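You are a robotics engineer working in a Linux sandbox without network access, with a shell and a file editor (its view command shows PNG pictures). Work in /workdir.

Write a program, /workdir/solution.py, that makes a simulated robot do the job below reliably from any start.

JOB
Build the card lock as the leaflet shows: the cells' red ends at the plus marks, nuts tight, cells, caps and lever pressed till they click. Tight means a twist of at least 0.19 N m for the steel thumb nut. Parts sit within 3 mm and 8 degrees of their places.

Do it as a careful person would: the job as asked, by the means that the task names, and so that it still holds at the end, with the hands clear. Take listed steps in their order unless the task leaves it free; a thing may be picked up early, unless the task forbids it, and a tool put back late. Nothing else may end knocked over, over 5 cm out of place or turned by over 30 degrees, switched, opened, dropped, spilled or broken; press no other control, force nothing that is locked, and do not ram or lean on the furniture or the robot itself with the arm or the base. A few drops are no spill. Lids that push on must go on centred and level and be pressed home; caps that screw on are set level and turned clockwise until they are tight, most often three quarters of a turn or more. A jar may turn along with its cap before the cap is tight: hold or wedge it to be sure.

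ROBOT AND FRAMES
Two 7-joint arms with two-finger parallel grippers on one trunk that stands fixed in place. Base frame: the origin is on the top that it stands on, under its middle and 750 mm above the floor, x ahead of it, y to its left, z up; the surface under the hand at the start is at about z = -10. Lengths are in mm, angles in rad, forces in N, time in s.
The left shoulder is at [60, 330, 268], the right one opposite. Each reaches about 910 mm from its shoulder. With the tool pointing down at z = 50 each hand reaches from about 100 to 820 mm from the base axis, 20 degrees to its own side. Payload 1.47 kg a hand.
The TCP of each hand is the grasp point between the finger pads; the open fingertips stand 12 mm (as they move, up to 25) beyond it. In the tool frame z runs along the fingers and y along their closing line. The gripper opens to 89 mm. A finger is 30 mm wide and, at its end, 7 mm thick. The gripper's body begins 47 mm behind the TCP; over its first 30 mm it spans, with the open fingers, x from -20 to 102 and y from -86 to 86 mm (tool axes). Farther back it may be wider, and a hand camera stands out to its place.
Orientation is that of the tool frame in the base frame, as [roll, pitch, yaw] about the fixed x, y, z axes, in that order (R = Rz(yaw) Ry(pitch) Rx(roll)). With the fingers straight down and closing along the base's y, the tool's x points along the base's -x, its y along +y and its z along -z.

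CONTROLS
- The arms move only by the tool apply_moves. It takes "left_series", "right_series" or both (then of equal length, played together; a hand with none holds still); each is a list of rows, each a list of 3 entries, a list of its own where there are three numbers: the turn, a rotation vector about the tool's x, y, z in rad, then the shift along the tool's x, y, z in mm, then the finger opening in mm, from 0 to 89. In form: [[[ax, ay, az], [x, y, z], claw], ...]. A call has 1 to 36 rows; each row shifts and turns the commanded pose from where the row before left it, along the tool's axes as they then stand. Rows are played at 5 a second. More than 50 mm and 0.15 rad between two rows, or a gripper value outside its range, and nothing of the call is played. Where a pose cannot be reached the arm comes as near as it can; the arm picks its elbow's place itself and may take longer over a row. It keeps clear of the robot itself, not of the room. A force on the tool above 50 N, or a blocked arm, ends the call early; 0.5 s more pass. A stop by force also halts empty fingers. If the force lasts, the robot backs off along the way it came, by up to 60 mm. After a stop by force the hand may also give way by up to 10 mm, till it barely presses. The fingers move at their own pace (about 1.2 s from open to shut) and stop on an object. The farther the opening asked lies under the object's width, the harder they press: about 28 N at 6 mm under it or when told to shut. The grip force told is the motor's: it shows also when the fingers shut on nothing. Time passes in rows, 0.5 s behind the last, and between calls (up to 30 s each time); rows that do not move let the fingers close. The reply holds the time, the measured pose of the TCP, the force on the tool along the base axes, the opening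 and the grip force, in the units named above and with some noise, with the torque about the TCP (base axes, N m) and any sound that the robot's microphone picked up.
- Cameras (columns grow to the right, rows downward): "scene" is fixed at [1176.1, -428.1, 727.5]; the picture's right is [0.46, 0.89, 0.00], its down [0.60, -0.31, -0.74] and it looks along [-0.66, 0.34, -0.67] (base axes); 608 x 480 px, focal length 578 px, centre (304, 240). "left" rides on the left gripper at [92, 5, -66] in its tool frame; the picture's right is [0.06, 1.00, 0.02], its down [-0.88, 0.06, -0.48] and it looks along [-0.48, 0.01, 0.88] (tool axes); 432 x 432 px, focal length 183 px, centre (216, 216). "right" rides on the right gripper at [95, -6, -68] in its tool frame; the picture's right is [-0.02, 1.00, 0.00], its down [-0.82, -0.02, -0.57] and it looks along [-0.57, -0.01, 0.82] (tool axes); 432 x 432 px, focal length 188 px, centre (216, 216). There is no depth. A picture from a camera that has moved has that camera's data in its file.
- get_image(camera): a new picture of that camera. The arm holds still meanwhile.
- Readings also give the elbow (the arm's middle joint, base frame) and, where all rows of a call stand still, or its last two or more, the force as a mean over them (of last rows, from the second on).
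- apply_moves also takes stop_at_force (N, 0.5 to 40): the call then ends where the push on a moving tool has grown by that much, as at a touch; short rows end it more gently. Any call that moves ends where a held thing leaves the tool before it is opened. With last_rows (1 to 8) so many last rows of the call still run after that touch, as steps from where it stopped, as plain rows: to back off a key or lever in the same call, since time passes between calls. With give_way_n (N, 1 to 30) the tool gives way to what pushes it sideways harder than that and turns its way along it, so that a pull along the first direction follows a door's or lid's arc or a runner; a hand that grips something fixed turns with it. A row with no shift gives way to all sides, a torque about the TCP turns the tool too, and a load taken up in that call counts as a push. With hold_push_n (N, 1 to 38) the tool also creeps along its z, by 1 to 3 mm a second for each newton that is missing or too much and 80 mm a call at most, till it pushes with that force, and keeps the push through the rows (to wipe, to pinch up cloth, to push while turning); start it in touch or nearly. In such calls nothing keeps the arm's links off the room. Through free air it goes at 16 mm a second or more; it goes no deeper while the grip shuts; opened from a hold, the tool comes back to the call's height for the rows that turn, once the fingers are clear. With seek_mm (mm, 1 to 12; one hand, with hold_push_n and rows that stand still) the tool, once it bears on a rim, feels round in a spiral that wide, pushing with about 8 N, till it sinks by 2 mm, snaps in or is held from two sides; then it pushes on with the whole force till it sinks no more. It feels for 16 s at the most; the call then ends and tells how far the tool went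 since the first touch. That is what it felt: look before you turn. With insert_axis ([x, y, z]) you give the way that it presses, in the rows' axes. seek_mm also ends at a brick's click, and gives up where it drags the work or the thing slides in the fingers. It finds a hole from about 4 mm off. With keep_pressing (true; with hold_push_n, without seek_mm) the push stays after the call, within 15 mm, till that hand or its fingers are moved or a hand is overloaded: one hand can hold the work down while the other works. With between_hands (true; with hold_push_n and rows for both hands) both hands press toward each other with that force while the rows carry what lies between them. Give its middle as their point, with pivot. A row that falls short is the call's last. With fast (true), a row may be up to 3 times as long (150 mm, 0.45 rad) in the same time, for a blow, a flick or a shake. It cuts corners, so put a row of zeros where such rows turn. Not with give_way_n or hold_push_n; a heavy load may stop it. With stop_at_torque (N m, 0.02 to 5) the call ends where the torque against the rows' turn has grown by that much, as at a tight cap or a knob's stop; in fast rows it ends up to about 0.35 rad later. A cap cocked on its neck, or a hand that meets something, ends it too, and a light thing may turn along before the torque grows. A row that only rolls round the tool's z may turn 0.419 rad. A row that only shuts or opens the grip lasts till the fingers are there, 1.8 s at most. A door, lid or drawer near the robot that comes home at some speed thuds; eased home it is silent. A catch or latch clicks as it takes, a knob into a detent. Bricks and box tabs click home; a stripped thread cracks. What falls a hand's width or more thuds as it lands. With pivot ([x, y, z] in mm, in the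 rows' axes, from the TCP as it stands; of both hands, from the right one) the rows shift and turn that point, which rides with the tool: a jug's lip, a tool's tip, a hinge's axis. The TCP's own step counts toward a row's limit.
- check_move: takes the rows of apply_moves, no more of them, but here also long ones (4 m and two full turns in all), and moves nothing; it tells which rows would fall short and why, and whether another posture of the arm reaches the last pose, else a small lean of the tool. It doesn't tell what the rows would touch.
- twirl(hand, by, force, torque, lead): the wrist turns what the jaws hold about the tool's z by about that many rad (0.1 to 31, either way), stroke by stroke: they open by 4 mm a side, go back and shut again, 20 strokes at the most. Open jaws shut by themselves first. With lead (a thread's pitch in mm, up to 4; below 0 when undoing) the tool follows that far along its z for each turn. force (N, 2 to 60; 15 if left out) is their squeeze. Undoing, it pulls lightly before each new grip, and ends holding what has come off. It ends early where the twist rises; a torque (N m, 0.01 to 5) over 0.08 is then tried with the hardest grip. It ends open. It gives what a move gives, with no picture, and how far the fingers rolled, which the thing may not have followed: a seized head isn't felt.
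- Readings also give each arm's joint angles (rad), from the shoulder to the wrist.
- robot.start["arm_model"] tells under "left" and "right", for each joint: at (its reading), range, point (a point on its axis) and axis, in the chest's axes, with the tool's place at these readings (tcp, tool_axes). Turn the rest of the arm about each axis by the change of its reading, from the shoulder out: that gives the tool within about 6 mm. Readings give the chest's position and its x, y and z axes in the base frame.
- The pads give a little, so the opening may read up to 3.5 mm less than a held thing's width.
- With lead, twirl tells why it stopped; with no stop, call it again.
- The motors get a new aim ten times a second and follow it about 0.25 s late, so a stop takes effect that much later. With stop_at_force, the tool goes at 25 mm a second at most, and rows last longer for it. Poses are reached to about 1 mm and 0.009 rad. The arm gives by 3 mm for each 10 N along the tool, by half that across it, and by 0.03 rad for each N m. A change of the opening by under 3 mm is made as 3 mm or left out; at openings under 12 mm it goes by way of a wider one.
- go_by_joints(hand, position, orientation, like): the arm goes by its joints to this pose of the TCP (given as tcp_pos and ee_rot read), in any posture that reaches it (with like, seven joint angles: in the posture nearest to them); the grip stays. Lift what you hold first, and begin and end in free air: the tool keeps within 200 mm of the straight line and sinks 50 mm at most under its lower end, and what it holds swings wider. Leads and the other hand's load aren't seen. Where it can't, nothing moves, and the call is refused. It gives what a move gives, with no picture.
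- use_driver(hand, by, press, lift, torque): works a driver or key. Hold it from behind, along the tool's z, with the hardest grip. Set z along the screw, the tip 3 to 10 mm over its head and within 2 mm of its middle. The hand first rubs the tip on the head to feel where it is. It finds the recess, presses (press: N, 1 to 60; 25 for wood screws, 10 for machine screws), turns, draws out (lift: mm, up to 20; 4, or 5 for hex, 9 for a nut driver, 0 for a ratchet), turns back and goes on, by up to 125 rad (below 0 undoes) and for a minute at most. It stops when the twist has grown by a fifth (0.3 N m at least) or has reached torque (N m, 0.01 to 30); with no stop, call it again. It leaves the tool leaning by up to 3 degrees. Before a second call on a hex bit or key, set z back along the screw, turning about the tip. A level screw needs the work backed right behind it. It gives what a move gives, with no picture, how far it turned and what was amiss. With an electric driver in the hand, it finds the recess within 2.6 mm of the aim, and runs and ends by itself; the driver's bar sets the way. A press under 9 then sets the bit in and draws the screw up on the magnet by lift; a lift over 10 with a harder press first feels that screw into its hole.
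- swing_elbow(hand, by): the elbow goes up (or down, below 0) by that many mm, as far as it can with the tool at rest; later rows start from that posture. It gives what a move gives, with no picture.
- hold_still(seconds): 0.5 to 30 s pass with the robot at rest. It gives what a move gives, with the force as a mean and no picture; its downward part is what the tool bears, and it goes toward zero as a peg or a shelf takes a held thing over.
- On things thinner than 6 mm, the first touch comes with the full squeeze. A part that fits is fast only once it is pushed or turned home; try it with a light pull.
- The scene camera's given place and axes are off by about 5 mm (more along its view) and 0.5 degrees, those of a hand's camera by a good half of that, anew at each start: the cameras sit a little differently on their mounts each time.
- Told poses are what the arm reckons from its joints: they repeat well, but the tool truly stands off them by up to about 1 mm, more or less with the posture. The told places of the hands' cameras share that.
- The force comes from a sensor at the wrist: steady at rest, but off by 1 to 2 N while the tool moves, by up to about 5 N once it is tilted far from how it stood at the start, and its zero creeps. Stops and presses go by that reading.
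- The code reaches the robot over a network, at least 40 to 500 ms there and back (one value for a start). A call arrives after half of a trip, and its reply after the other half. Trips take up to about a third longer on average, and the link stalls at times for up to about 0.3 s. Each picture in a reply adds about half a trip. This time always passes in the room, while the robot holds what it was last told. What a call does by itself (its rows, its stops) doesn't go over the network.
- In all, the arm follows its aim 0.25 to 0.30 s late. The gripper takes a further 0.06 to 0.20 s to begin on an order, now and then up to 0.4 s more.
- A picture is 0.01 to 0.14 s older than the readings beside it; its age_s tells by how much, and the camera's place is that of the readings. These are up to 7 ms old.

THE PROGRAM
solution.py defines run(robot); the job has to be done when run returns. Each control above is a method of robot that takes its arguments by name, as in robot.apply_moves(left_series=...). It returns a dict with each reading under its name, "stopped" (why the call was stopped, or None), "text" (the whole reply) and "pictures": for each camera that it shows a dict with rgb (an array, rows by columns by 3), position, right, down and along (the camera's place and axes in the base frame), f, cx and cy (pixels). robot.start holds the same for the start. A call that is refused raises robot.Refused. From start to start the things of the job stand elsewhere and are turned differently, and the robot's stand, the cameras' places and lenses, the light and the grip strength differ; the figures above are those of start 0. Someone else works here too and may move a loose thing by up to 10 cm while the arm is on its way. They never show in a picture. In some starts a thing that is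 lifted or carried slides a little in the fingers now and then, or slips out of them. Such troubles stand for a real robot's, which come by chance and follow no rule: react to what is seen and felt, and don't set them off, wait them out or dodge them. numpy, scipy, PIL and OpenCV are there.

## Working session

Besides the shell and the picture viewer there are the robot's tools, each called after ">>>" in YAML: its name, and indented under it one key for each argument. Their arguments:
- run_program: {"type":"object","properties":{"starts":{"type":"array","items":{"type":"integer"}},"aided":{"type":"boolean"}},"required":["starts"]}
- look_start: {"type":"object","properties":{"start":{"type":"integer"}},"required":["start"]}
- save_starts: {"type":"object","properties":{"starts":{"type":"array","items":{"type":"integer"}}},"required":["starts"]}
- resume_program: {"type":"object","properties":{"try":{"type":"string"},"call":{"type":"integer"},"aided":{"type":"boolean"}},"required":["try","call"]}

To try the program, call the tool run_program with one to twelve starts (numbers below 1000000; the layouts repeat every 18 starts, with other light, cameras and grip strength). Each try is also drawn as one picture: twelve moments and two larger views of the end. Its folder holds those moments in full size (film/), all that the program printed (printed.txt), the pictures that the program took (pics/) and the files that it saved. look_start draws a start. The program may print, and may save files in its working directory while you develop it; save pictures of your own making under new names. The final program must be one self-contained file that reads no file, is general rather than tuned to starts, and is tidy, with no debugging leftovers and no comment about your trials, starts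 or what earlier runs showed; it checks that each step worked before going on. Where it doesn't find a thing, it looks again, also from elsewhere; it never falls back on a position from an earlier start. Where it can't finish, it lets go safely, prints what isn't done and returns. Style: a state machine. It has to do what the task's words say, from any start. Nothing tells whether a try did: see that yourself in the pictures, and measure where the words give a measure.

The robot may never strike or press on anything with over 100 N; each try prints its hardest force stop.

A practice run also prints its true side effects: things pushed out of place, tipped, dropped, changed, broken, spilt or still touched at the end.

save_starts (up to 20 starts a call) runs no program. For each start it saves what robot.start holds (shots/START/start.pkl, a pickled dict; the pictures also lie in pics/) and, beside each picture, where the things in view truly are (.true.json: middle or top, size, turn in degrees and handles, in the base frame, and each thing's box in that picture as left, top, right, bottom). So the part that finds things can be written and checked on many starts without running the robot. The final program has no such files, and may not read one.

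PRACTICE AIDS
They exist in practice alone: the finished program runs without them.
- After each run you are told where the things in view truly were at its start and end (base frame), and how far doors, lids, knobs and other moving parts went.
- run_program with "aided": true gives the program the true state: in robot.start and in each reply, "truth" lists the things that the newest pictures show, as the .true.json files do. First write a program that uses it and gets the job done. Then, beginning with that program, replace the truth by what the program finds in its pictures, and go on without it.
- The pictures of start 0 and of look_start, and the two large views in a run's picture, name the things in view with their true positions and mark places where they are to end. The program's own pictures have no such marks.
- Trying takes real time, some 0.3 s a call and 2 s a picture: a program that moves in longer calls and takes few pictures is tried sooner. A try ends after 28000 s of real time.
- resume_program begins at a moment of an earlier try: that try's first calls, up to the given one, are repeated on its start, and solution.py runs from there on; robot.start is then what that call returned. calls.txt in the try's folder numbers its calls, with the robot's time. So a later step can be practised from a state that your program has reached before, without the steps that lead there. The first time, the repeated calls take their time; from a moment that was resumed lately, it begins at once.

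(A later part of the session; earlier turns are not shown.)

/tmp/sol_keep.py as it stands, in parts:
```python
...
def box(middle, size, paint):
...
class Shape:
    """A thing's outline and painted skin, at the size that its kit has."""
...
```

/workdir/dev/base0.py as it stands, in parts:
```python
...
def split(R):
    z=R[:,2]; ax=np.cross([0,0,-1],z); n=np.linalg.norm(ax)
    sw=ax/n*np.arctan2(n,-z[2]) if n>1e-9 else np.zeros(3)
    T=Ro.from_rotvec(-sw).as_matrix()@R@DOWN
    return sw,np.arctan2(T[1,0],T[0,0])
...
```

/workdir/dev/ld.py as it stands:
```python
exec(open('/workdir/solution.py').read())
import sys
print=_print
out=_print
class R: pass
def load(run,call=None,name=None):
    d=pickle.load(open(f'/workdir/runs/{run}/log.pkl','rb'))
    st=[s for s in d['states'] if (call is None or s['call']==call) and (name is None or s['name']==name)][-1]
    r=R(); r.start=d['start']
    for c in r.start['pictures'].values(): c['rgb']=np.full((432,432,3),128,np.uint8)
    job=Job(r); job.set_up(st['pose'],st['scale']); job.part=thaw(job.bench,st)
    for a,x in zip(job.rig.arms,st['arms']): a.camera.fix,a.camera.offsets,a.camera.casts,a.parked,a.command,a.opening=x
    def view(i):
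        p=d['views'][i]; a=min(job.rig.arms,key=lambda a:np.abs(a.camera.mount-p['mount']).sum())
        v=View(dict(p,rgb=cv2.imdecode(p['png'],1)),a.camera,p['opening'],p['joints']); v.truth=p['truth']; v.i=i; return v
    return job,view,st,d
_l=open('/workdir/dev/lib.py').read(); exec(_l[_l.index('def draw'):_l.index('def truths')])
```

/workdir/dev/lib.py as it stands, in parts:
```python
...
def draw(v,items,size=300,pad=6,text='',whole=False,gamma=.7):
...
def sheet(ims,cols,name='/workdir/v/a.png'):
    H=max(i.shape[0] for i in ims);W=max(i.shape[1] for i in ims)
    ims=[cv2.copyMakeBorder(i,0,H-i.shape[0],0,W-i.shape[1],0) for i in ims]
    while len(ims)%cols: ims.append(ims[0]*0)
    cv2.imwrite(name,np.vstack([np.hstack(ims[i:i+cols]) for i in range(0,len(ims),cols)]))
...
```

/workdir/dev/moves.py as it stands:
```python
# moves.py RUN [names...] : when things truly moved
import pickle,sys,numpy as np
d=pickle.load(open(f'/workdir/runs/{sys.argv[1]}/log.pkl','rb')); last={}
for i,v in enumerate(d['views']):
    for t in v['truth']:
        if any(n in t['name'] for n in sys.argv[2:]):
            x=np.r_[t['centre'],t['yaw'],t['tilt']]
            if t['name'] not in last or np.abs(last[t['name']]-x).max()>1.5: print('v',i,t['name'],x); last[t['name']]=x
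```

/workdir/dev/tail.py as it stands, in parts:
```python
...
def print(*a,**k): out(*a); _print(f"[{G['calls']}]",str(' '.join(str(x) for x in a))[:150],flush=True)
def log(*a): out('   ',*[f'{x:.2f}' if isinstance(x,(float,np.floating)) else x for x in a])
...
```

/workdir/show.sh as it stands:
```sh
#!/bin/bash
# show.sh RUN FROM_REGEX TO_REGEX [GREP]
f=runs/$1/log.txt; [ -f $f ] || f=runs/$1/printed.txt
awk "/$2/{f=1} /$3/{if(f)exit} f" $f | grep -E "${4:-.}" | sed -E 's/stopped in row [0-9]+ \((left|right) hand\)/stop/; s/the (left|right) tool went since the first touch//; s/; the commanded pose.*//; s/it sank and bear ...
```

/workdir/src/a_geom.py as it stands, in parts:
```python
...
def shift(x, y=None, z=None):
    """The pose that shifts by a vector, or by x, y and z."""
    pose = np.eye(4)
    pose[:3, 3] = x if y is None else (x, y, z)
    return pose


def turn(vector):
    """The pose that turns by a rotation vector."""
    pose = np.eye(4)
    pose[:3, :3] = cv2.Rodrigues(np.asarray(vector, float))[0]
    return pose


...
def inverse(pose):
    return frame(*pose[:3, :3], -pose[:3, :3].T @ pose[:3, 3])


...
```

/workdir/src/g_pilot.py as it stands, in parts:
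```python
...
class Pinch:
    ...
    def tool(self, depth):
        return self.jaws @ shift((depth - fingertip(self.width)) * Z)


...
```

```bash
cd /workdir; ls runs | tail -9; F='^ *(track|piece|course|SHORT|twirl|MISS)|found (cap|lens|lever|nut|cover|spindle|cassette)|\] (recover|survey|take_stock|judge|choose)'; ./show.sh 025_start0 'locate circuit' 'locate motor' | grep -v -E "$F" | cut -c1-160 | head -30; echo; ./show.sh 025_start0 'locate lens' 'put_aside' | grep -v -E "$F" | cut -c1-140 | head -24
```

```text
024_start5
025_start0
025_start10
025_start12
025_start13
025_start2
025_start4
025_start7
025_start8
[323 t507 cpu127 v68] locate circuit
 close 57 circuit [829.5 36.9 10.5] z [-0. 0. 1.] <m0.54 e0.53 p0.89 s1.02> err [-0.5 -0.1 0.5] tilt 0 yaw 35.0
 grasp 0 right 3.88 tilt 0.63/0.63 [1.76 0. 12.23] 23 18 8
[350 t558 cpu131 v71] pick circuit
 pregrasp [0.22 -0.32 -0.03] <m0.48 e0.46 p0.80 s1.12>
 left 0.69 width -22.74 14.5 [0. -0.3 -0.1]
Setback: the fingers missed the circuit.
 found circuit [778.9 73.2 10.1] z [0.01 0. 1.] <m0.53 e0.52 p0.89 s1.02> err [-0.1 0.2 0.1] tilt 0 yaw 34.0
 found motor [502.5 132. 12.8] z [0.01 0. 1.] <m0.41 e0.42 p0.70 s0.98> err [0.5 -0. -0.2] tilt 0 yaw 29.0
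[444 t647 cpu220 v96] locate circuit
 close 3 circuit [813.2 36.6 8.6] z [0.54 -0.15 -0.83] <m-0.02 e0.07 p0.36 s0.39> err [34.2 -36.4 -1.4] tilt 0 yaw 34.0
 close 11 circuit [786.7 117.5 7.2] z [0.2 0.4 -0.89] <m0.06 e0.22 p0.30 s0.27> err [7.7 44.5 -2.8] tilt 0 yaw 34.0
 close 4 circuit [788. 117.5 7.2] z [0.15 0.41 -0.9] <m0.04 e0.19 p0.30 s0.27> err [9. 44.5 -2.8] tilt 0 yaw 34.0
Setback: the circuit is not where it was seen.
 found circuit [779. 73.4 10.] z [0. 0. 1.] <m0.54 e0.53 p0.84 s0.99> err [-0. 0.4 -0.] tilt 0 yaw 34.0
 found motor [502.6 132. 13.] z [0.01 0. 1.] <m0.36 e0.39 p0.73 s0.84> err [0.6 0. -0.] tilt 0 yaw 29.0
[570 t812 cpu307 v128] locate circuit
 close 61 circuit [778.9 73.3 10.] z [-0. 0. 1.] <m0.54 e0.53 p0.86 s1.02> err [-0.1 0.3 -0.] tilt 0 yaw 34.0
 grasp 0 left 2.27 tilt 0.32/0.31 [0. 0.77 12.18] 23 18 8
[592 t875 cpu309 v131] pick circuit
 pregrasp [0.12 0.07 -0.01] <m0.56 e0.53 p0.86 s1.08>
 left -0.88 width 0.86 27.8 [-0.6 0. -0.4]
 hold v132 [0.58 0.59] [-0.2 -0.3 0.1] [-0.2 0.1 0.2] [-1. -0.3 1.] [-0.3 0.7 -0.2] err [-0.4 -0.5 0.1]
[598 t884 cpu309 v133] carry circuit
 hold v133 [0.53 0.56] [0.1 0.1 -0.2] [0.2 -0.1 -0.4] [-0.2 0. -0.1] [0.3 -2.3 -0.3] err [-0.1 0. -0.3]
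[604 t890 cpu310 v134] insert circuit
 hold v134 [0.51 0.51] [0.1 0. -0.] [-0.2 0.1 0.1] [-0. -0. 0.1] [-0.2 0.8 -0.] err [-0.1 -0. -0.8]
 land [0. 0. 0.] -> [0.41 -0.15 -0.] [-0.17 0.16 0.03] [-0.5 -0.3 1.8]
[608 t896 cpu310 v135] release circuit
[610 t900 cpu310 v135] fasten circuit

[1041 t1888 cpu351 v201] locate lens
 close 63 lens [384.7 -150.1 9.1] z [-0.01 -0.01 1.] <m0.60 e0.59 p0.80 s1.00> err [-0.3 -0.1 0.1] tilt 0 yaw -6.0
 grasp 0 left 0.54 tilt 0.02/0.00 [0. 0. 5.25] 16 18 8
[1064 t1927 cpu353 v204] pick lens
 pregrasp [-0.12 0.18 0.] <m0.52 e0.51 p0.91 s1.00>
 left -0.94 width -0.18 28.2 [0.1 -0.8 0.8]
 hold v205 [0.31 0.35] [-0. -0.2 -0.] [-0.1 0.1 -0.] [-0.4 -0.8 0.7] [-0.9 2. -0.2] err [0.2 0.8 -0.6]
[1070 t1935 cpu353 v206] carry lens
 SLID v206 [0.18 0.31] [0. 0.1 0.] [0. -0.1 0.] [0.6 0.2 0.8] [0.4 -28.6 0.2] err [0.8 0.5 1.5]
[1074 t1939 cpu353 v207] insert lens
 hold v207 [0.19 0.27] [0.1 0.2 0.1] [0. -0. 0.] [0.9 -0.6 -2.1] [0.3 -13.4 0.7] err [1.1 0.5 1.]
 land [-5.99 -0.31 0.02] -> [-5.88 -1.07 4.85] [-0.15 0.17 -0.04] [0.2 0.2 3.1]
 land [0. 0. 0.] -> [0.31 -0.56 4.74] [-0.15 0.17 -0.04] [0.1 0. 2.8]
 land [-0.29 0.21 0.19] -> [-0.29 -0.16 4.65] [-0.15 0.17 -0.04] [0.1 -0.5 2.8]
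 land [0.42 0.43 -0.1] -> [0.41 0.44 4.75] [-0.15 0.17 -0.04] [-0.3 -0.3 3.]
 land [-0.82 0.47 0.54] -> [-0.48 0.13 4.69] [-0.04 -0.05 0.71] [0. -0.4 2.7]
 land [-0.79 -0.88 0.02] -> [-0.78 -0.62 4.89] [0.06 -0.04 0.19] [0.1 -0.4 2.9]
 land [-0.72 1.02 -0.11] -> [-0.28 0.18 4.69] [0.06 -0.04 0.19] [-0.1 -0.1 2.9]
 land [-0.64 1.21 0.14] -> [-0.58 1.08 4.89] [0.06 -0.04 0.19] [-0.1 0.1 3.1]
 land [1.05 -0.41 -0.07] -> [1.52 -0.92 4.89] [0.06 -0.04 -0.33] [-0.6 -0.1 3.2]
 land [0.99 0.69 -0.33] -> [1.52 0.38 4.69] [0.06 -0.04 -0.33] [-0.2 0.1 2.9]
 land [-1.51 0.2 -0.26] -> [-0.88 0.48 4.69] [0.06 -0.04 -0.33] [-0.3 -0.3 3.]
 land [-0.03 -1.31 0.23] -> [0.26 -1.48 4.87] [0.16 0.08 0.19] [-0.2 -0.3 2.8]
 land [0.66 1.2 -0.25] -> [1.22 1.29 4.97] [-0.12 -0.46 -0.38] [1.1 -1. 2.6]
```

```bash
cd /workdir && F='^ *(track|piece|course|SHORT|twirl|MISS)|found (cap|lens|lever|nut|cover|spindle|cassette)|\] (recover|survey|take_stock|judge|choose)'; ./show.sh 025_start13 'locate motor' 'XXX' | grep -v -E "$F" | cut -c1-160 | head -42
```

```text
[374 t582 cpu143 v81] locate motor
 close 51 motor [488.9 -79.6 20.9] z [0.01 -0.01 1.] <m0.48 e0.49 p0.66 s1.00> err [-0.1 -0.6 0.9] tilt 0 yaw 95.0
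 grasp 0 left 0.70 tilt 0.01/0.00 [-0. -0. 10.28] 15 18 8
[398 t628 cpu144 v84] pick motor
 pregrasp [0.16 0.25 -0.02] <m0.43 e0.43 p0.64 s1.10>
 left -0.60 width 0.05 28.1 [0. 0.3 0.5]
 hold v85 [0.4 0.41] [-0.1 0.2 -0.] [0. 0.2 -0.1] [-0.8 0.5 1.] [0.1 0.6 -0.3] err [-0.2 -0. -0.4]
[404 t636 cpu144 v86] carry motor
 TRUE-SLIDE 407 apply_moves [1.2 -0.4 26.5] -> [15.8 -30.8 50.5] 0.00
Setback: the left hand did not arrive: stop: the held thing left the tool
[496 t722 cpu221 v112] locate motor
 close 32 motor [409.4 -70.4 45.3] z [-0.07 -0.22 0.97] <m0.16 e0.29 p0.33 s0.69> err [6.4 33.6 -11.7] tilt 90 yaw -128.0
 close 10 motor [456.8 6.9 26.9] z [0.02 0.17 0.98] <m0.05 e0.14 p0.43 s0.63> err [53.8 110.9 -30.1] tilt 90 yaw -128.0
 close 17 motor [423. 10.9 64.7] z [-0.98 0. 0.19] <m0.17 e0.30 p0.27 s0.93> err [20. 114.9 7.7] tilt 90 yaw -128.0
Setback: the motor is not where it was seen.
[613 t875 cpu298 v143] locate motor
 close 36 motor [410.4 -70.3 42.8] z [0.05 -0.1 0.99] <m0.18 e0.33 p0.33 s0.59> err [7.4 33.7 -14.2] tilt 90 yaw -128.0
 SEAT motor [-1.09 -0.17 -8.45] 6.17 <m0.18 e0.33 p0.33 s0.59> True
Setback: there is no grasp on the motor.
[716 t1001 cpu381 v172] locate motor
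 close 31 motor [408.8 -69.9 44.2] z [0.08 -0.29 0.95] <m0.14 e0.28 p0.33 s0.58> err [5.8 34.1 -12.8] tilt 90 yaw -128.0
 close 17 motor [457.3 0.6 20.7] z [-0. -0. 1.] <m0.10 e0.18 p0.50 s0.76> err [54.3 104.6 -36.3] tilt 90 yaw -128.0
 close 13 motor [409.5 -74.3 51.5] z [0.23 0.97 -0.01] <m0.13 e0.25 p0.35 s0.79> err [6.5 29.7 -5.5] tilt 90 yaw -128.0
[728 t1048 cpu388 v175] locate motor
 close 12 motor [536.5 -162.1 11.2] z [-0.94 -0.05 0.35] <m0.05 e0.17 p0.30 s0.95> err [133.5 -58.1 -45.8] tilt 90 yaw -128.0
 close 20 motor [480.9 -278.2 19.2] z [0.95 -0.12 0.28] <m0.13 e0.21 p0.54 s0.59> err [77.9 -174.2 -37.8] tilt 90 yaw -128.0
 close 3 motor [459.2 -68.6 41.] z [0.98 0.08 -0.16] <m0.03 e0.14 p0.33 s0.96> err [56.2 35.4 -16.] tilt 90 yaw -128.0
[738 t1071 cpu392 v178] locate motor
 close 18 motor [404.3 -118.3 53.8] z [0.07 -1. 0.01] <m0.11 e0.14 p0.62 s0.84> err [1.3 -14.3 -3.2] tilt 90 yaw -128.0
 close 18 motor [404.3 -118.3 53.8] z [0.07 -1. 0.01] <m0.11 e0.14 p0.62 s0.84> err [1.3 -14.3 -3.2] tilt 90 yaw -128.0
 close 16 motor [408.3 -97.9 52.9] z [-0.16 0.89 -0.42] <m0.16 e0.17 p0.69 s0.89> err [5.3 6.1 -4.1] tilt 90 yaw -128.0
Setback: the motor is not where it was seen.
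[824 t1153 cpu467 v202] locate motor
 close 28 motor [410.7 -69. 44.8] z [-0.01 -0.18 0.98] <m0.12 e0.25 p0.33 s0.69> err [7.7 35. -12.2] tilt 90 yaw -128.0
 close 9 motor [355.1 -138.9 17.6] z [-0.04 0.93 0.38] <m0.02 e0.17 p0.22 s0.67> err [-47.9 -34.9 -39.4] tilt 90 yaw -128.0
 close 12 motor [409.4 -68. 53.5] z [-0.02 0.99 0.12] <m0.12 e0.24 p0.33 s0.85> err [6.4 36. -3.5] tilt 90 yaw -128.0
[836 t1194 cpu473 v205] locate motor
 close 4 motor [460.4 -11.7 21.1] z [-0.75 -0.22 -0.63] <m-0.03 e0.10 p0.23 s0.73> err [57.4 92.3 -35.9] tilt 90 yaw -128.0
 close 17 motor [405.4 -103.6 56.1] z [-0.68 0.73 -0.01] <m0.17 e0.18 p0.74 s0.80> err [2.4 0.4 -0.9] tilt 90 yaw -128.0
Setback: the motor is not where it was seen.
[950 t1315 cpu553 v235] locate motor
 close 30 motor [409.8 -70.8 45.5] z [0.1 -0.3 0.95] <m0.13 e0.27 p0.33 s0.65> err [6.8 33.2 -11.5] tilt 90 yaw -128.0
```

```bash
cd /workdir && export OMP_NUM_THREADS=1; cat > /tmp/a.py <<'E'
exec(open('/workdir/dev/ld.py').read())
ims=[]
job,view,st,d=load('025_start13',836,'locate'); b=job.bench; sh=b.shapes['motor']
for i in (175,176,177,205,206,207): ims.append(draw(view(i),[(Shape([box((0,0,0),(3,3,3),'red')]),shift(403,-104,57))],260,36,str(i)))
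job,view,st,d=load('025_start0',1070,'carry'); b=job.bench; sh=b.shapes['lens']; v=view(205); H=inverse(v.tool)@job.part.pose
for i in (205,206,207): v=view(i); ims.append(draw(v,[(sh,v.tool@H)],260,22,str(i)))
for i in (96,97,98): ims.append(draw(view(i),[(b.shapes['circuit'],shift(779,73,2)@turn(np.radians(34)*Z))],260,22,str(i)))
sheet(ims,6)
E
python /tmp/a.py; ./show.sh 025_start0 'missed the circ' 'not where' | grep found | cut -c1-140
```

```text
 found cover [618.7 -134.8 17.1] z [-0. 0. 1.] <m0.60 e0.69 p0.81 s0.70> err [0.7 0.2 0.1] tilt 0 yaw 155.0
 found circuit [778.9 73.2 10.1] z [0.01 0. 1.] <m0.53 e0.52 p0.89 s1.02> err [-0.1 0.2 0.1] tilt 0 yaw 34.0
 found cassette [290.8 -157.6 10.5] z [-0. 0. 1.] <m0.65 e0.65 p0.89 s0.98> err [0.8 0.4 0.5] tilt 0 yaw 70.0
 found cap [632.1 139.8 9.] z [-0. 0.01 1.] <m0.45 e0.48 p0.69 s0.85> err [0.1 -0.2 0.] tilt 0 yaw 72.0
 found motor [502.5 132. 12.8] z [0.01 0. 1.] <m0.41 e0.42 p0.70 s0.98> err [0.5 -0. -0.2] tilt 0 yaw 29.0
 found lens [385. -150. 9.9] z [0. -0.01 1.] <m0.59 e0.59 p0.85 s0.98> err [-0. 1. 0.9] tilt 0 yaw -6.0
 found lever [861.7 -79.5 12.1] z [-0.82 -0.57 0.] <m0.55 e0.58 p0.72 s0.88> err [-0.3 0.5 -0.9] tilt 90 yaw -55.0
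 found nut [306.2 -27.3 9.] z [-0. 0.02 1.] <m0.44 e0.44 p0.83 s1.00> err [0.2 0.7 -1.] tilt 0 yaw -69.0
 found nut [363. -17.8 9.2] z [-0.01 0. 1.] <m0.42 e0.42 p0.86 s1.00> err [0. 0.2 -0.8] tilt 0 yaw -21.0
 found spindle [859. 106.9 28.2] z [-0. -0. 1.] <m0.43 e0.43 p0.73 s1.00> err [0. -0.1 0.2] tilt 0 yaw -176.0
```

View /workdir/v/a.png

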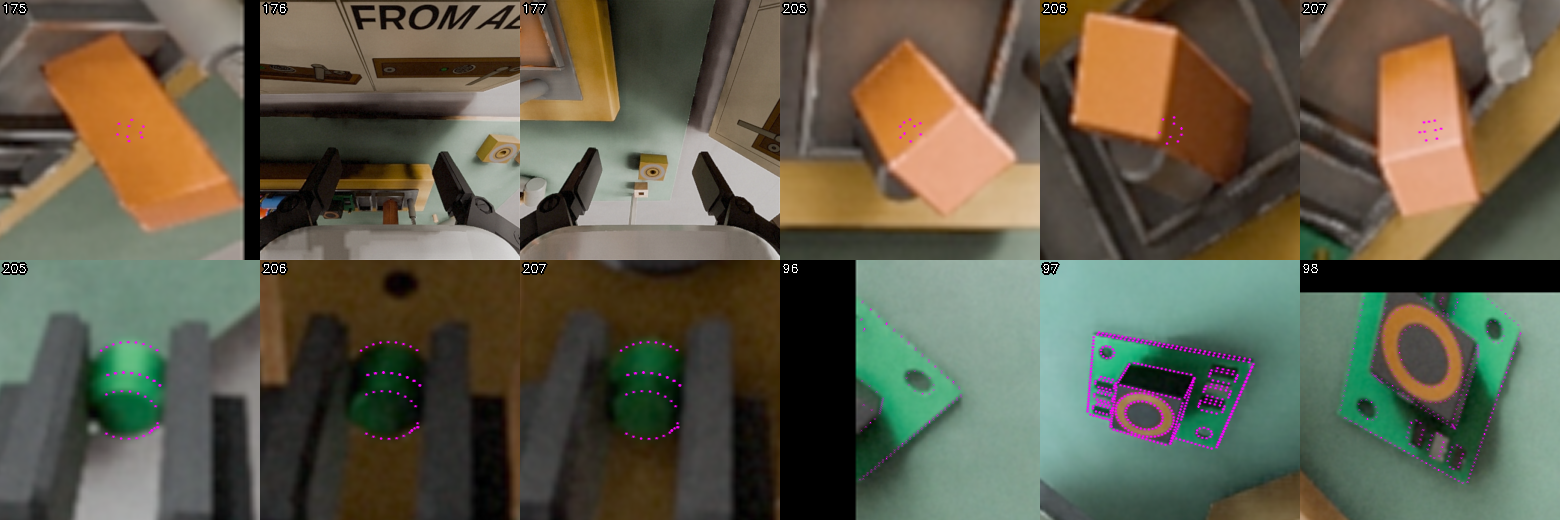

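```bash
cd /workdir && cat > dev/slides.py <<'E'
import re,glob,sys,numpy as np
for f in sum([sorted(glob.glob(f'/workdir/runs/{r}*/log.txt')) for r in sys.argv[1:]],[]):
    w=None
    for l in open(f):
        l=re.sub(r'\s+',' ',l).replace('[ ','[').replace(' ]',']').strip()
        if l.startswith('['): st=l.split('] ')[-1]
        if l.startswith('grasp'): w=float(l.split()[-3])
        if (l.startswith('TRUE-SLIDE') and abs(float(l.split()[-1])-w)<2.5) or l.startswith('SLID'): print(f.split('/')[3].replace('start',''),st,'|',l[:130])
E
python dev/slides.py 01[5-9] 02
```

```text
Traceback (most recent call last):
  File "/workdir/dev/slides.py", line 7, in <module>
    if l.startswith('grasp'): w=float(l.split()[-3])
                                ~~~~~^^^^^^^^^^^^^^^
ValueError: could not convert string to float: '-3.5]'
```

```bash
cd /workdir && for r in 2 4 7 8 10 12; do echo == $r; ./show.sh 025_start$r 'locate lever' 'XXXX' | grep -E 'grasp [0-9]|land|push [0-9]|TRUE-MOVE.*(cass|chas)|touch|SEAT|Setback' | cut -c1-110; done; python dev/moves.py 025_start10 chassis
```

```text
== 2
 grasp 1 right 8.72 tilt 0.66/1.29 [1.73 -35.91 35.31] 18 6 8
 land [0. 0. 0.] -> [-0.14 -0.07 2.44] [-0.18 -0.17 0.04] [0.6 1.4 -0.5]
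 SEAT lever [0.64 0.34 1.33] 27.56 <m0.58 e0.58 p0.85 s0.95> False
 grasp 0 left 0.47 tilt 0.08/0.00 [0. 0. 29.77] 23 18 8
 land [0. 0. 0.] -> [0.62 -0.12 0.25] [-0.38 0.16 0.25] [0.1 -0.9 1.]
 push 14 [0.32 -0.4 0.1] [-0.23 0.13 0.08] [-3.8 4.3 12.8] heard: snap
 SEAT lever [1.32 -0.14 -0.65] 1.86 <m0.42 e0.45 p0.93 s0.83> True
== 4
 grasp 1 left 6.28 tilt 0.39/1.27 [-4.51 -31.34 31.65] 17 18 8
 land [0. 0. 0.] -> [0.62 0.41 1.28] [0.12 -0.06 0.26] [-5.2 1.9 3.5]
 SEAT lever [-0.36 0.59 1.18] 28.54 <m0.52 e0.53 p0.88 s0.95> False
 grasp 0 left 0.47 tilt 0.07/0.00 [-0. -0. 27.44] 22 18 8
 land [0. 0. 0.] -> [0.18 0.1 0.26] [0.14 -0.12 -0.1] [-1.4 1.6 3.2]
 push 14 [1.09 -0.34 0.9] [0.22 0.08 -0.07] [-5. 5.8 13.9] 
 push 22 [1.19 0.66 -1.2] [0.21 -0.21 -0.01] [-6.2 9.1 21.6] heard: snap
 SEAT lever [-0.86 -0.01 0.34] 0.98 <m0.46 e0.48 p0.84 s0.89> True
== 7
 grasp 1 right 7.67 tilt 0.32/1.25 [-1.41 -31.48 34.29] 18 6 4
 land [0. 0. 0.] -> [0.12 0.94 0.98] [0.34 0.17 0.23] [-0.4 0.4 2.4]
 SEAT lever [0.1 1.5 1.62] 32.65 <m0.46 e0.46 p0.92 s0.94> False
 grasp 0 left 0.46 tilt 0.11/0.00 [-0. -0. 29.79] 23 18 8
 land [0. 0. 0.] -> [0.16 -0.81 0.14] [-0.26 0.07 -0.1] [-0.6 0.6 1.7]
 push 14 [0.58 -0.44 0.7] [-0.25 -0.07 -0.08] [-3.1 3.9 14.] 
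 push 22 [2.08 0.06 -0.6] [-0.31 -0.25 -0.03] [-4.4 8.4 21.7] heard: snap
 SEAT lever [-0.35 0.82 -0.14] 0.47 <m0.49 e0.52 p0.93 s0.84> True
== 8
 grasp 2 left 2.87 tilt 0.32/0.23 [-2.43 -30.46 33.87] 17 10 8
 grasp 2 left 3.21 tilt 0.35/0.32 [-4.74 -30.07 35.03] 17 6 8
 grasp 1 right 5.74 tilt 0.24/1.40 [-2.43 -29.68 33.03] 17 18 4
 land [0. 0. 0.] -> [0.57 -0.18 1.13] [-0.03 -0. 0.03] [0.1 1.6 0.9]
 SEAT lever [-1.16 0.47 1.53] 49.12 <m0.50 e0.51 p0.77 s0.94> False
 grasp 0 left 0.43 tilt 0.11/0.00 [0. 0. 28.19] 23 18 8
 land [0. 0. 0.] -> [-0.2 0.33 0.55] [0.23 -0.09 0.13] [-0.7 -0.2 3.]
 push 14 [0.49 0.08 1.] [0.3 -0. 0.22] [-3.4 3.9 14.] 
 push 22 [0.18 0.78 -0.2] [0.3 -0. 0.27] [-7.9 9.2 21.9] heard: snap
 SEAT lever [-0.47 -0.68 -0.63] 1.21 <m0.42 e0.45 p0.80 s0.83> True
== 10
 grasp 1 left 5.89 tilt 0.18/1.40 [-4.93 -30.06 32.6] 17 10 4
 land [0. 0. 0.] -> [0.05 -0.92 0.97] [-0.28 -0.07 0.29] [1.4 1.4 2.8]
 SEAT lever [1.1 0.37 0.83] 7.98 <m0.51 e0.53 p0.78 s0.91> False
 grasp 0 left 0.53 tilt 0.14/0.00 [0. 0. 28.18] 23 18 8
 land [0. 0. 0.] -> [0.26 -0.17 -0.08] [-0.22 0.28 -0.08] [0.2 1.2 1.7]
 push 14 [0.77 -0.29 1.3] [-0.21 0.32 -0.18] [-3.4 4.5 14.2] 
 push 22 [0.17 -0.39 0.2] [-0.09 0.21 -0.18] [-7.3 9. 20.8] heard: snap
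 SEAT lever [0.01 0.31 -0.04] 0.38 <m0.48 e0.52 p0.81 s0.79> True
== 12
 grasp 1 right 6.87 tilt 0.33/1.25 [-0.47 -30.35 33.53] 17 10 8
 land [0. 0. 0.] -> [0.41 0.46 1.37] [0.43 0.13 0.25] [-0.9 0.1 3.1]
 SEAT lever [-0.81 -0.12 1.56] 31.67 <m0.44 e0.44 p0.86 s0.96> False
 grasp 0 left 0.45 tilt 0.12/0.00 [0. 0. 28.38] 23 18 8
 land [0. 0. 0.] -> [0.28 0.07 1.15] [-0.28 0.14 0.2] [-0.8 1.2 2.1]
 push 14 [1.49 -0.12 -0.1] [-0.21 0.02 0.16] [-2.8 4.9 12.3] heard: snap
 SEAT lever [0.34 0.43 -0.17] 0.64 <m0.47 e0.50 p0.77 s0.84> True
v 2 lock chassis [410.  52.  44. -86.   0.]
v 56 lock chassis [405.  51.  44. -83.   0.]
```

```bash
cd /workdir && python dev/slides.py 02; grep -h TRUE-SLIDE runs/01*/log.txt | tr -s ' ' | cut -c1-110 | head -20
```

```text
022_6 carry cell | SLID v38 [0.3 0.49] [0.3 -0.1 0.2] [0. -0.4 -0.] [-0.7 0.2 2.3] [0.4 1.1 -0.2] err [-0.2 -0.3 1.1]
022_6 carry spindle | TRUE-SLIDE 500 apply_moves [1.1 -0.1 35.8] -> [-0.2 0.7 37.4] 7.90
022_6 carry cover | TRUE-SLIDE 552 apply_moves [-0.3 -0.2 23.5] -> [0.1 0.1 28.5] 56.30
022_6 carry cover | SLID v111 [0.07 0.48] [-0. -0.3 0.2] [-0.1 -0.2 -0.1] [0.3 -0.1 5.3] [0.2 -0.5 0.1] err [1. 0.1 0.1]
022_6 carry lever | SLID v162 [0.37 0.53] [-0.3 -0.1 -0.1] [0.6 0.2 0.3] [1. -0. 2.] [0.3 3.7 -0.1] err [0.6 -0.1 -0.6]
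022_8 carry circuit | TRUE-SLIDE 526 apply_moves [0.7 0.4 23.4] -> [1.2 -0.3 28.5] 22.30
022_8 carry circuit | SLID v104 [0.23 0.52] [0. -0.5 0.3] [0.4 -0.1 -0.5] [-0.4 -0.1 4.5] [0.3 -5.9 -0.1] err [-0.8 -0.3 -0.9]
022_8 carry motor | TRUE-SLIDE 606 apply_moves [8.2 0.4 23.] -> [9.7 -0.9 22.8] 33.60
022_9 carry cell | TRUE-SLIDE 269 apply_moves [-1.2 0.7 23.] -> [1.8 -1.4 21.1] 13.30
022_9 carry cell | TRUE-SLIDE 270 swing_elbow [1.8 -1.4 21.1] -> [2.3 0.2 21.6] 13.30
022_9 carry cell | TRUE-SLIDE 323 apply_moves [1.2 -0. 23.5] -> [-2.3 -0.9 21.9] 13.30
022_9 carry circuit | TRUE-SLIDE 386 apply_moves [-1.5 0.3 17.5] -> [4.7 -0.8 19.1] 23.00
022_9 carry spindle | TRUE-SLIDE 534 apply_moves [-1.8 -1.4 38.] -> [0.4 0.7 36.6] 7.60
022_9 carry cap | TRUE-SLIDE 870 apply_moves [0.3 -0. 22.5] -> [2. 0.6 23.9] 37.40
024_0 carry motor | SLID v82 [0.27 0.43] [-0.1 0. 0.] [-0.1 -0.1 0.2] [-0.6 -0.3 3.6] [-0.5 13.4 0.3] err [-1.2 -0.5 4.]
024_0 pick lever | SLID v172 [0.25 0.46] [0.1 0.4 -0.1] [0.3 -0.3 0.2] [0.7 0.1 3.5] [1.7 7.2 -0.6] err [0.3 -0.2 1.4]
024_0 pick lever | TRUE-SLIDE 1037 apply_moves [7.5 50.3 26.] -> [-50.7 0.4 47.2] 23.60
024_0 pick lever | SLID v178 [0.23 0.53] [-0.2 -0.2 -0.1] [-0. 0.2 -0.2] [-0.6 0.2 11.2] [0.6 18.4 -0.4] err [4.2 0.2 -3.5]
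024_1 carry cell | TRUE-SLIDE 256 apply_moves [-1.4 -0.5 20.9] -> [0.1 1.4 21.4] 14.00
024_1 carry cell | TRUE-SLIDE 300 apply_moves [-1.5 -0.9 21.1] -> [-0.6 1.2 21.4] 14.00
024_1 carry motor | TRUE-SLIDE 398 apply_moves [1. -2.1 20.8] -> [0.4 1.6 21.3] 35.50
024_1 carry nut | TRUE-SLIDE 708 apply_moves [1.3 1.1 19.1] -> [0.1 -0.7 17.9] 24.00
024_11 pick spindle | SLID v97 [0.38 0.6] [-0. 0.1 -0.] [-0. -0. 0.] [-0.8 0.3 -1.7] [0.6 -2.2 0.3] err [-0.2 0.6 -2.2]
024_13 carry cover | TRUE-SLIDE 551 apply_moves [-1.1 -0.1 22.] -> [-1. -0.4 24.6] 53.60
024_3 carry motor | TRUE-SLIDE 408 apply_moves [1.2 0.1 20.6] -> [0.2 0.4 23.] 34.40
024_3 carry motor | SLID v81 [0.26 0.42] [-0.1 -0.1 -0.1] [0.1 0. -0.1] [-0.2 -0. 3.3] [0.1 5.9 -0.4] err [-0.2 -0.4 2.4]
025_0 carry motor | SLID v142 [0.33 0.46] [-0.1 0.1 0.1] [-0.3 0. 0.3] [-1.1 -0.3 2.9] [-0.4 8.6 0.3] err [-0.8 -0.9 2.8]
025_0 carry lens | SLID v206 [0.18 0.31] [0. 0.1 0.] [0. -0.1 0.] [0.6 0.2 0.8] [0.4 -28.6 0.2] err [0.8 0.5 1.5]
025_10 carry nut | TRUE-SLIDE 657 apply_moves [0. 0.6 21.2] -> [0.7 -0.8 19.6] 22.80
025_13 carry cell | TRUE-SLIDE 208 apply_moves [0.3 -0.5 24.5] -> [1.6 0.3 27.1] 12.00
025_13 carry cell | SLID v50 [0.24 0.46] [-0.1 -0.3 -0.2] [-0. -0.1 -0.2] [-0.2 -0.5 2.4] [-0.5 -0.1 0.2] err [-0.3 -0.7 -1.]
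025_4 push_home lever | TRUE-SLIDE 961 apply_moves [-45.5 -0.2 29.2] -> [-46.7 -0.2 27.9] 22.30
025_7 push_home lever | TRUE-SLIDE 1001 apply_moves [47.6 0.1 35.4] -> [48.1 -0.3 31.9] 23.10
025_8 carry motor | TRUE-SLIDE 432 apply_moves [9.4 -0.2 22.1] -> [10.9 -0.4 26.8] 33.60
025_8 carry motor | SLID v87 [0.2 0.49] [0.4 0.3 0.3] [0.1 -0.1 0.] [-0.1 0.1 4.8] [0. -6.8 0.4] err [-0.4 0.1 0.]
 TRUE-SLIDE 128 apply_moves [-1.2 -0.5 22. ] -> [ 0.2 0.9 21.8] 13.60
 TRUE-SLIDE 293 apply_moves [-1. -0.3 21.8] -> [-1.2 0.1 20. ] 18.30
 TRUE-SLIDE 341 apply_moves [ 0.7 -0.4 22.4] -> [ 0.2 -0.1 20.6] 31.90
 TRUE-SLIDE 782 apply_moves [-0.5 0.2 22.2] -> [-0.6 0.2 24.7] 56.30
 TRUE-SLIDE 290 apply_moves [ 1.7 -0.6 21.6] -> [ 0.8 1.1 22.7] 13.20
 TRUE-SLIDE 851 apply_moves [-1. 0. 22.7] -> [ -2.5 -1.7 102.3] 19.60
 TRUE-SLIDE 304 apply_moves [-1. 0.1 22.2] -> [ 2. 1.3 22. ] 13.30
 TRUE-SLIDE 350 apply_moves [ 0.2 0.3 22.3] -> [-2.8 -0.7 21.2] 13.70
 TRUE-SLIDE 398 apply_moves [-0.2 -0.8 23.9] -> [ 1.3 0.1 20.2] 23.00
 TRUE-SLIDE 419 apply_moves [ 1.6 0. 20.6] -> [ 0.2 -0.7 22.4] 32.00
 TRUE-SLIDE 457 apply_moves [ 1.5 -0.4 23.9] -> [ 1.6 0.9 22.6] 25.20
 TRUE-SLIDE 541 apply_moves [-0.6 -1.1 35. ] -> [-0.1 -0.4 32.6] 7.60
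 TRUE-SLIDE 577 apply_moves [ 0.3 -0.9 32.3] -> [ 1.5 0.1 30.9] 7.60
 TRUE-SLIDE 584 apply_moves [ 0.7 0.1 31. ] -> [ 2.2 -0.6 29.7] 7.60
 TRUE-SLIDE 636 apply_moves [ 2.1 -0.4 30.4] -> [-25. -0.6 41.1] 17.60
 TRUE-SLIDE 791 apply_moves [ 7.1 0.4 42.7] -> [11.2 0.6 38.5] 7.60
 TRUE-SLIDE 792 apply_moves [11.2 0.6 38.5] -> [-15.3 6.9 43.8] 17.60
```

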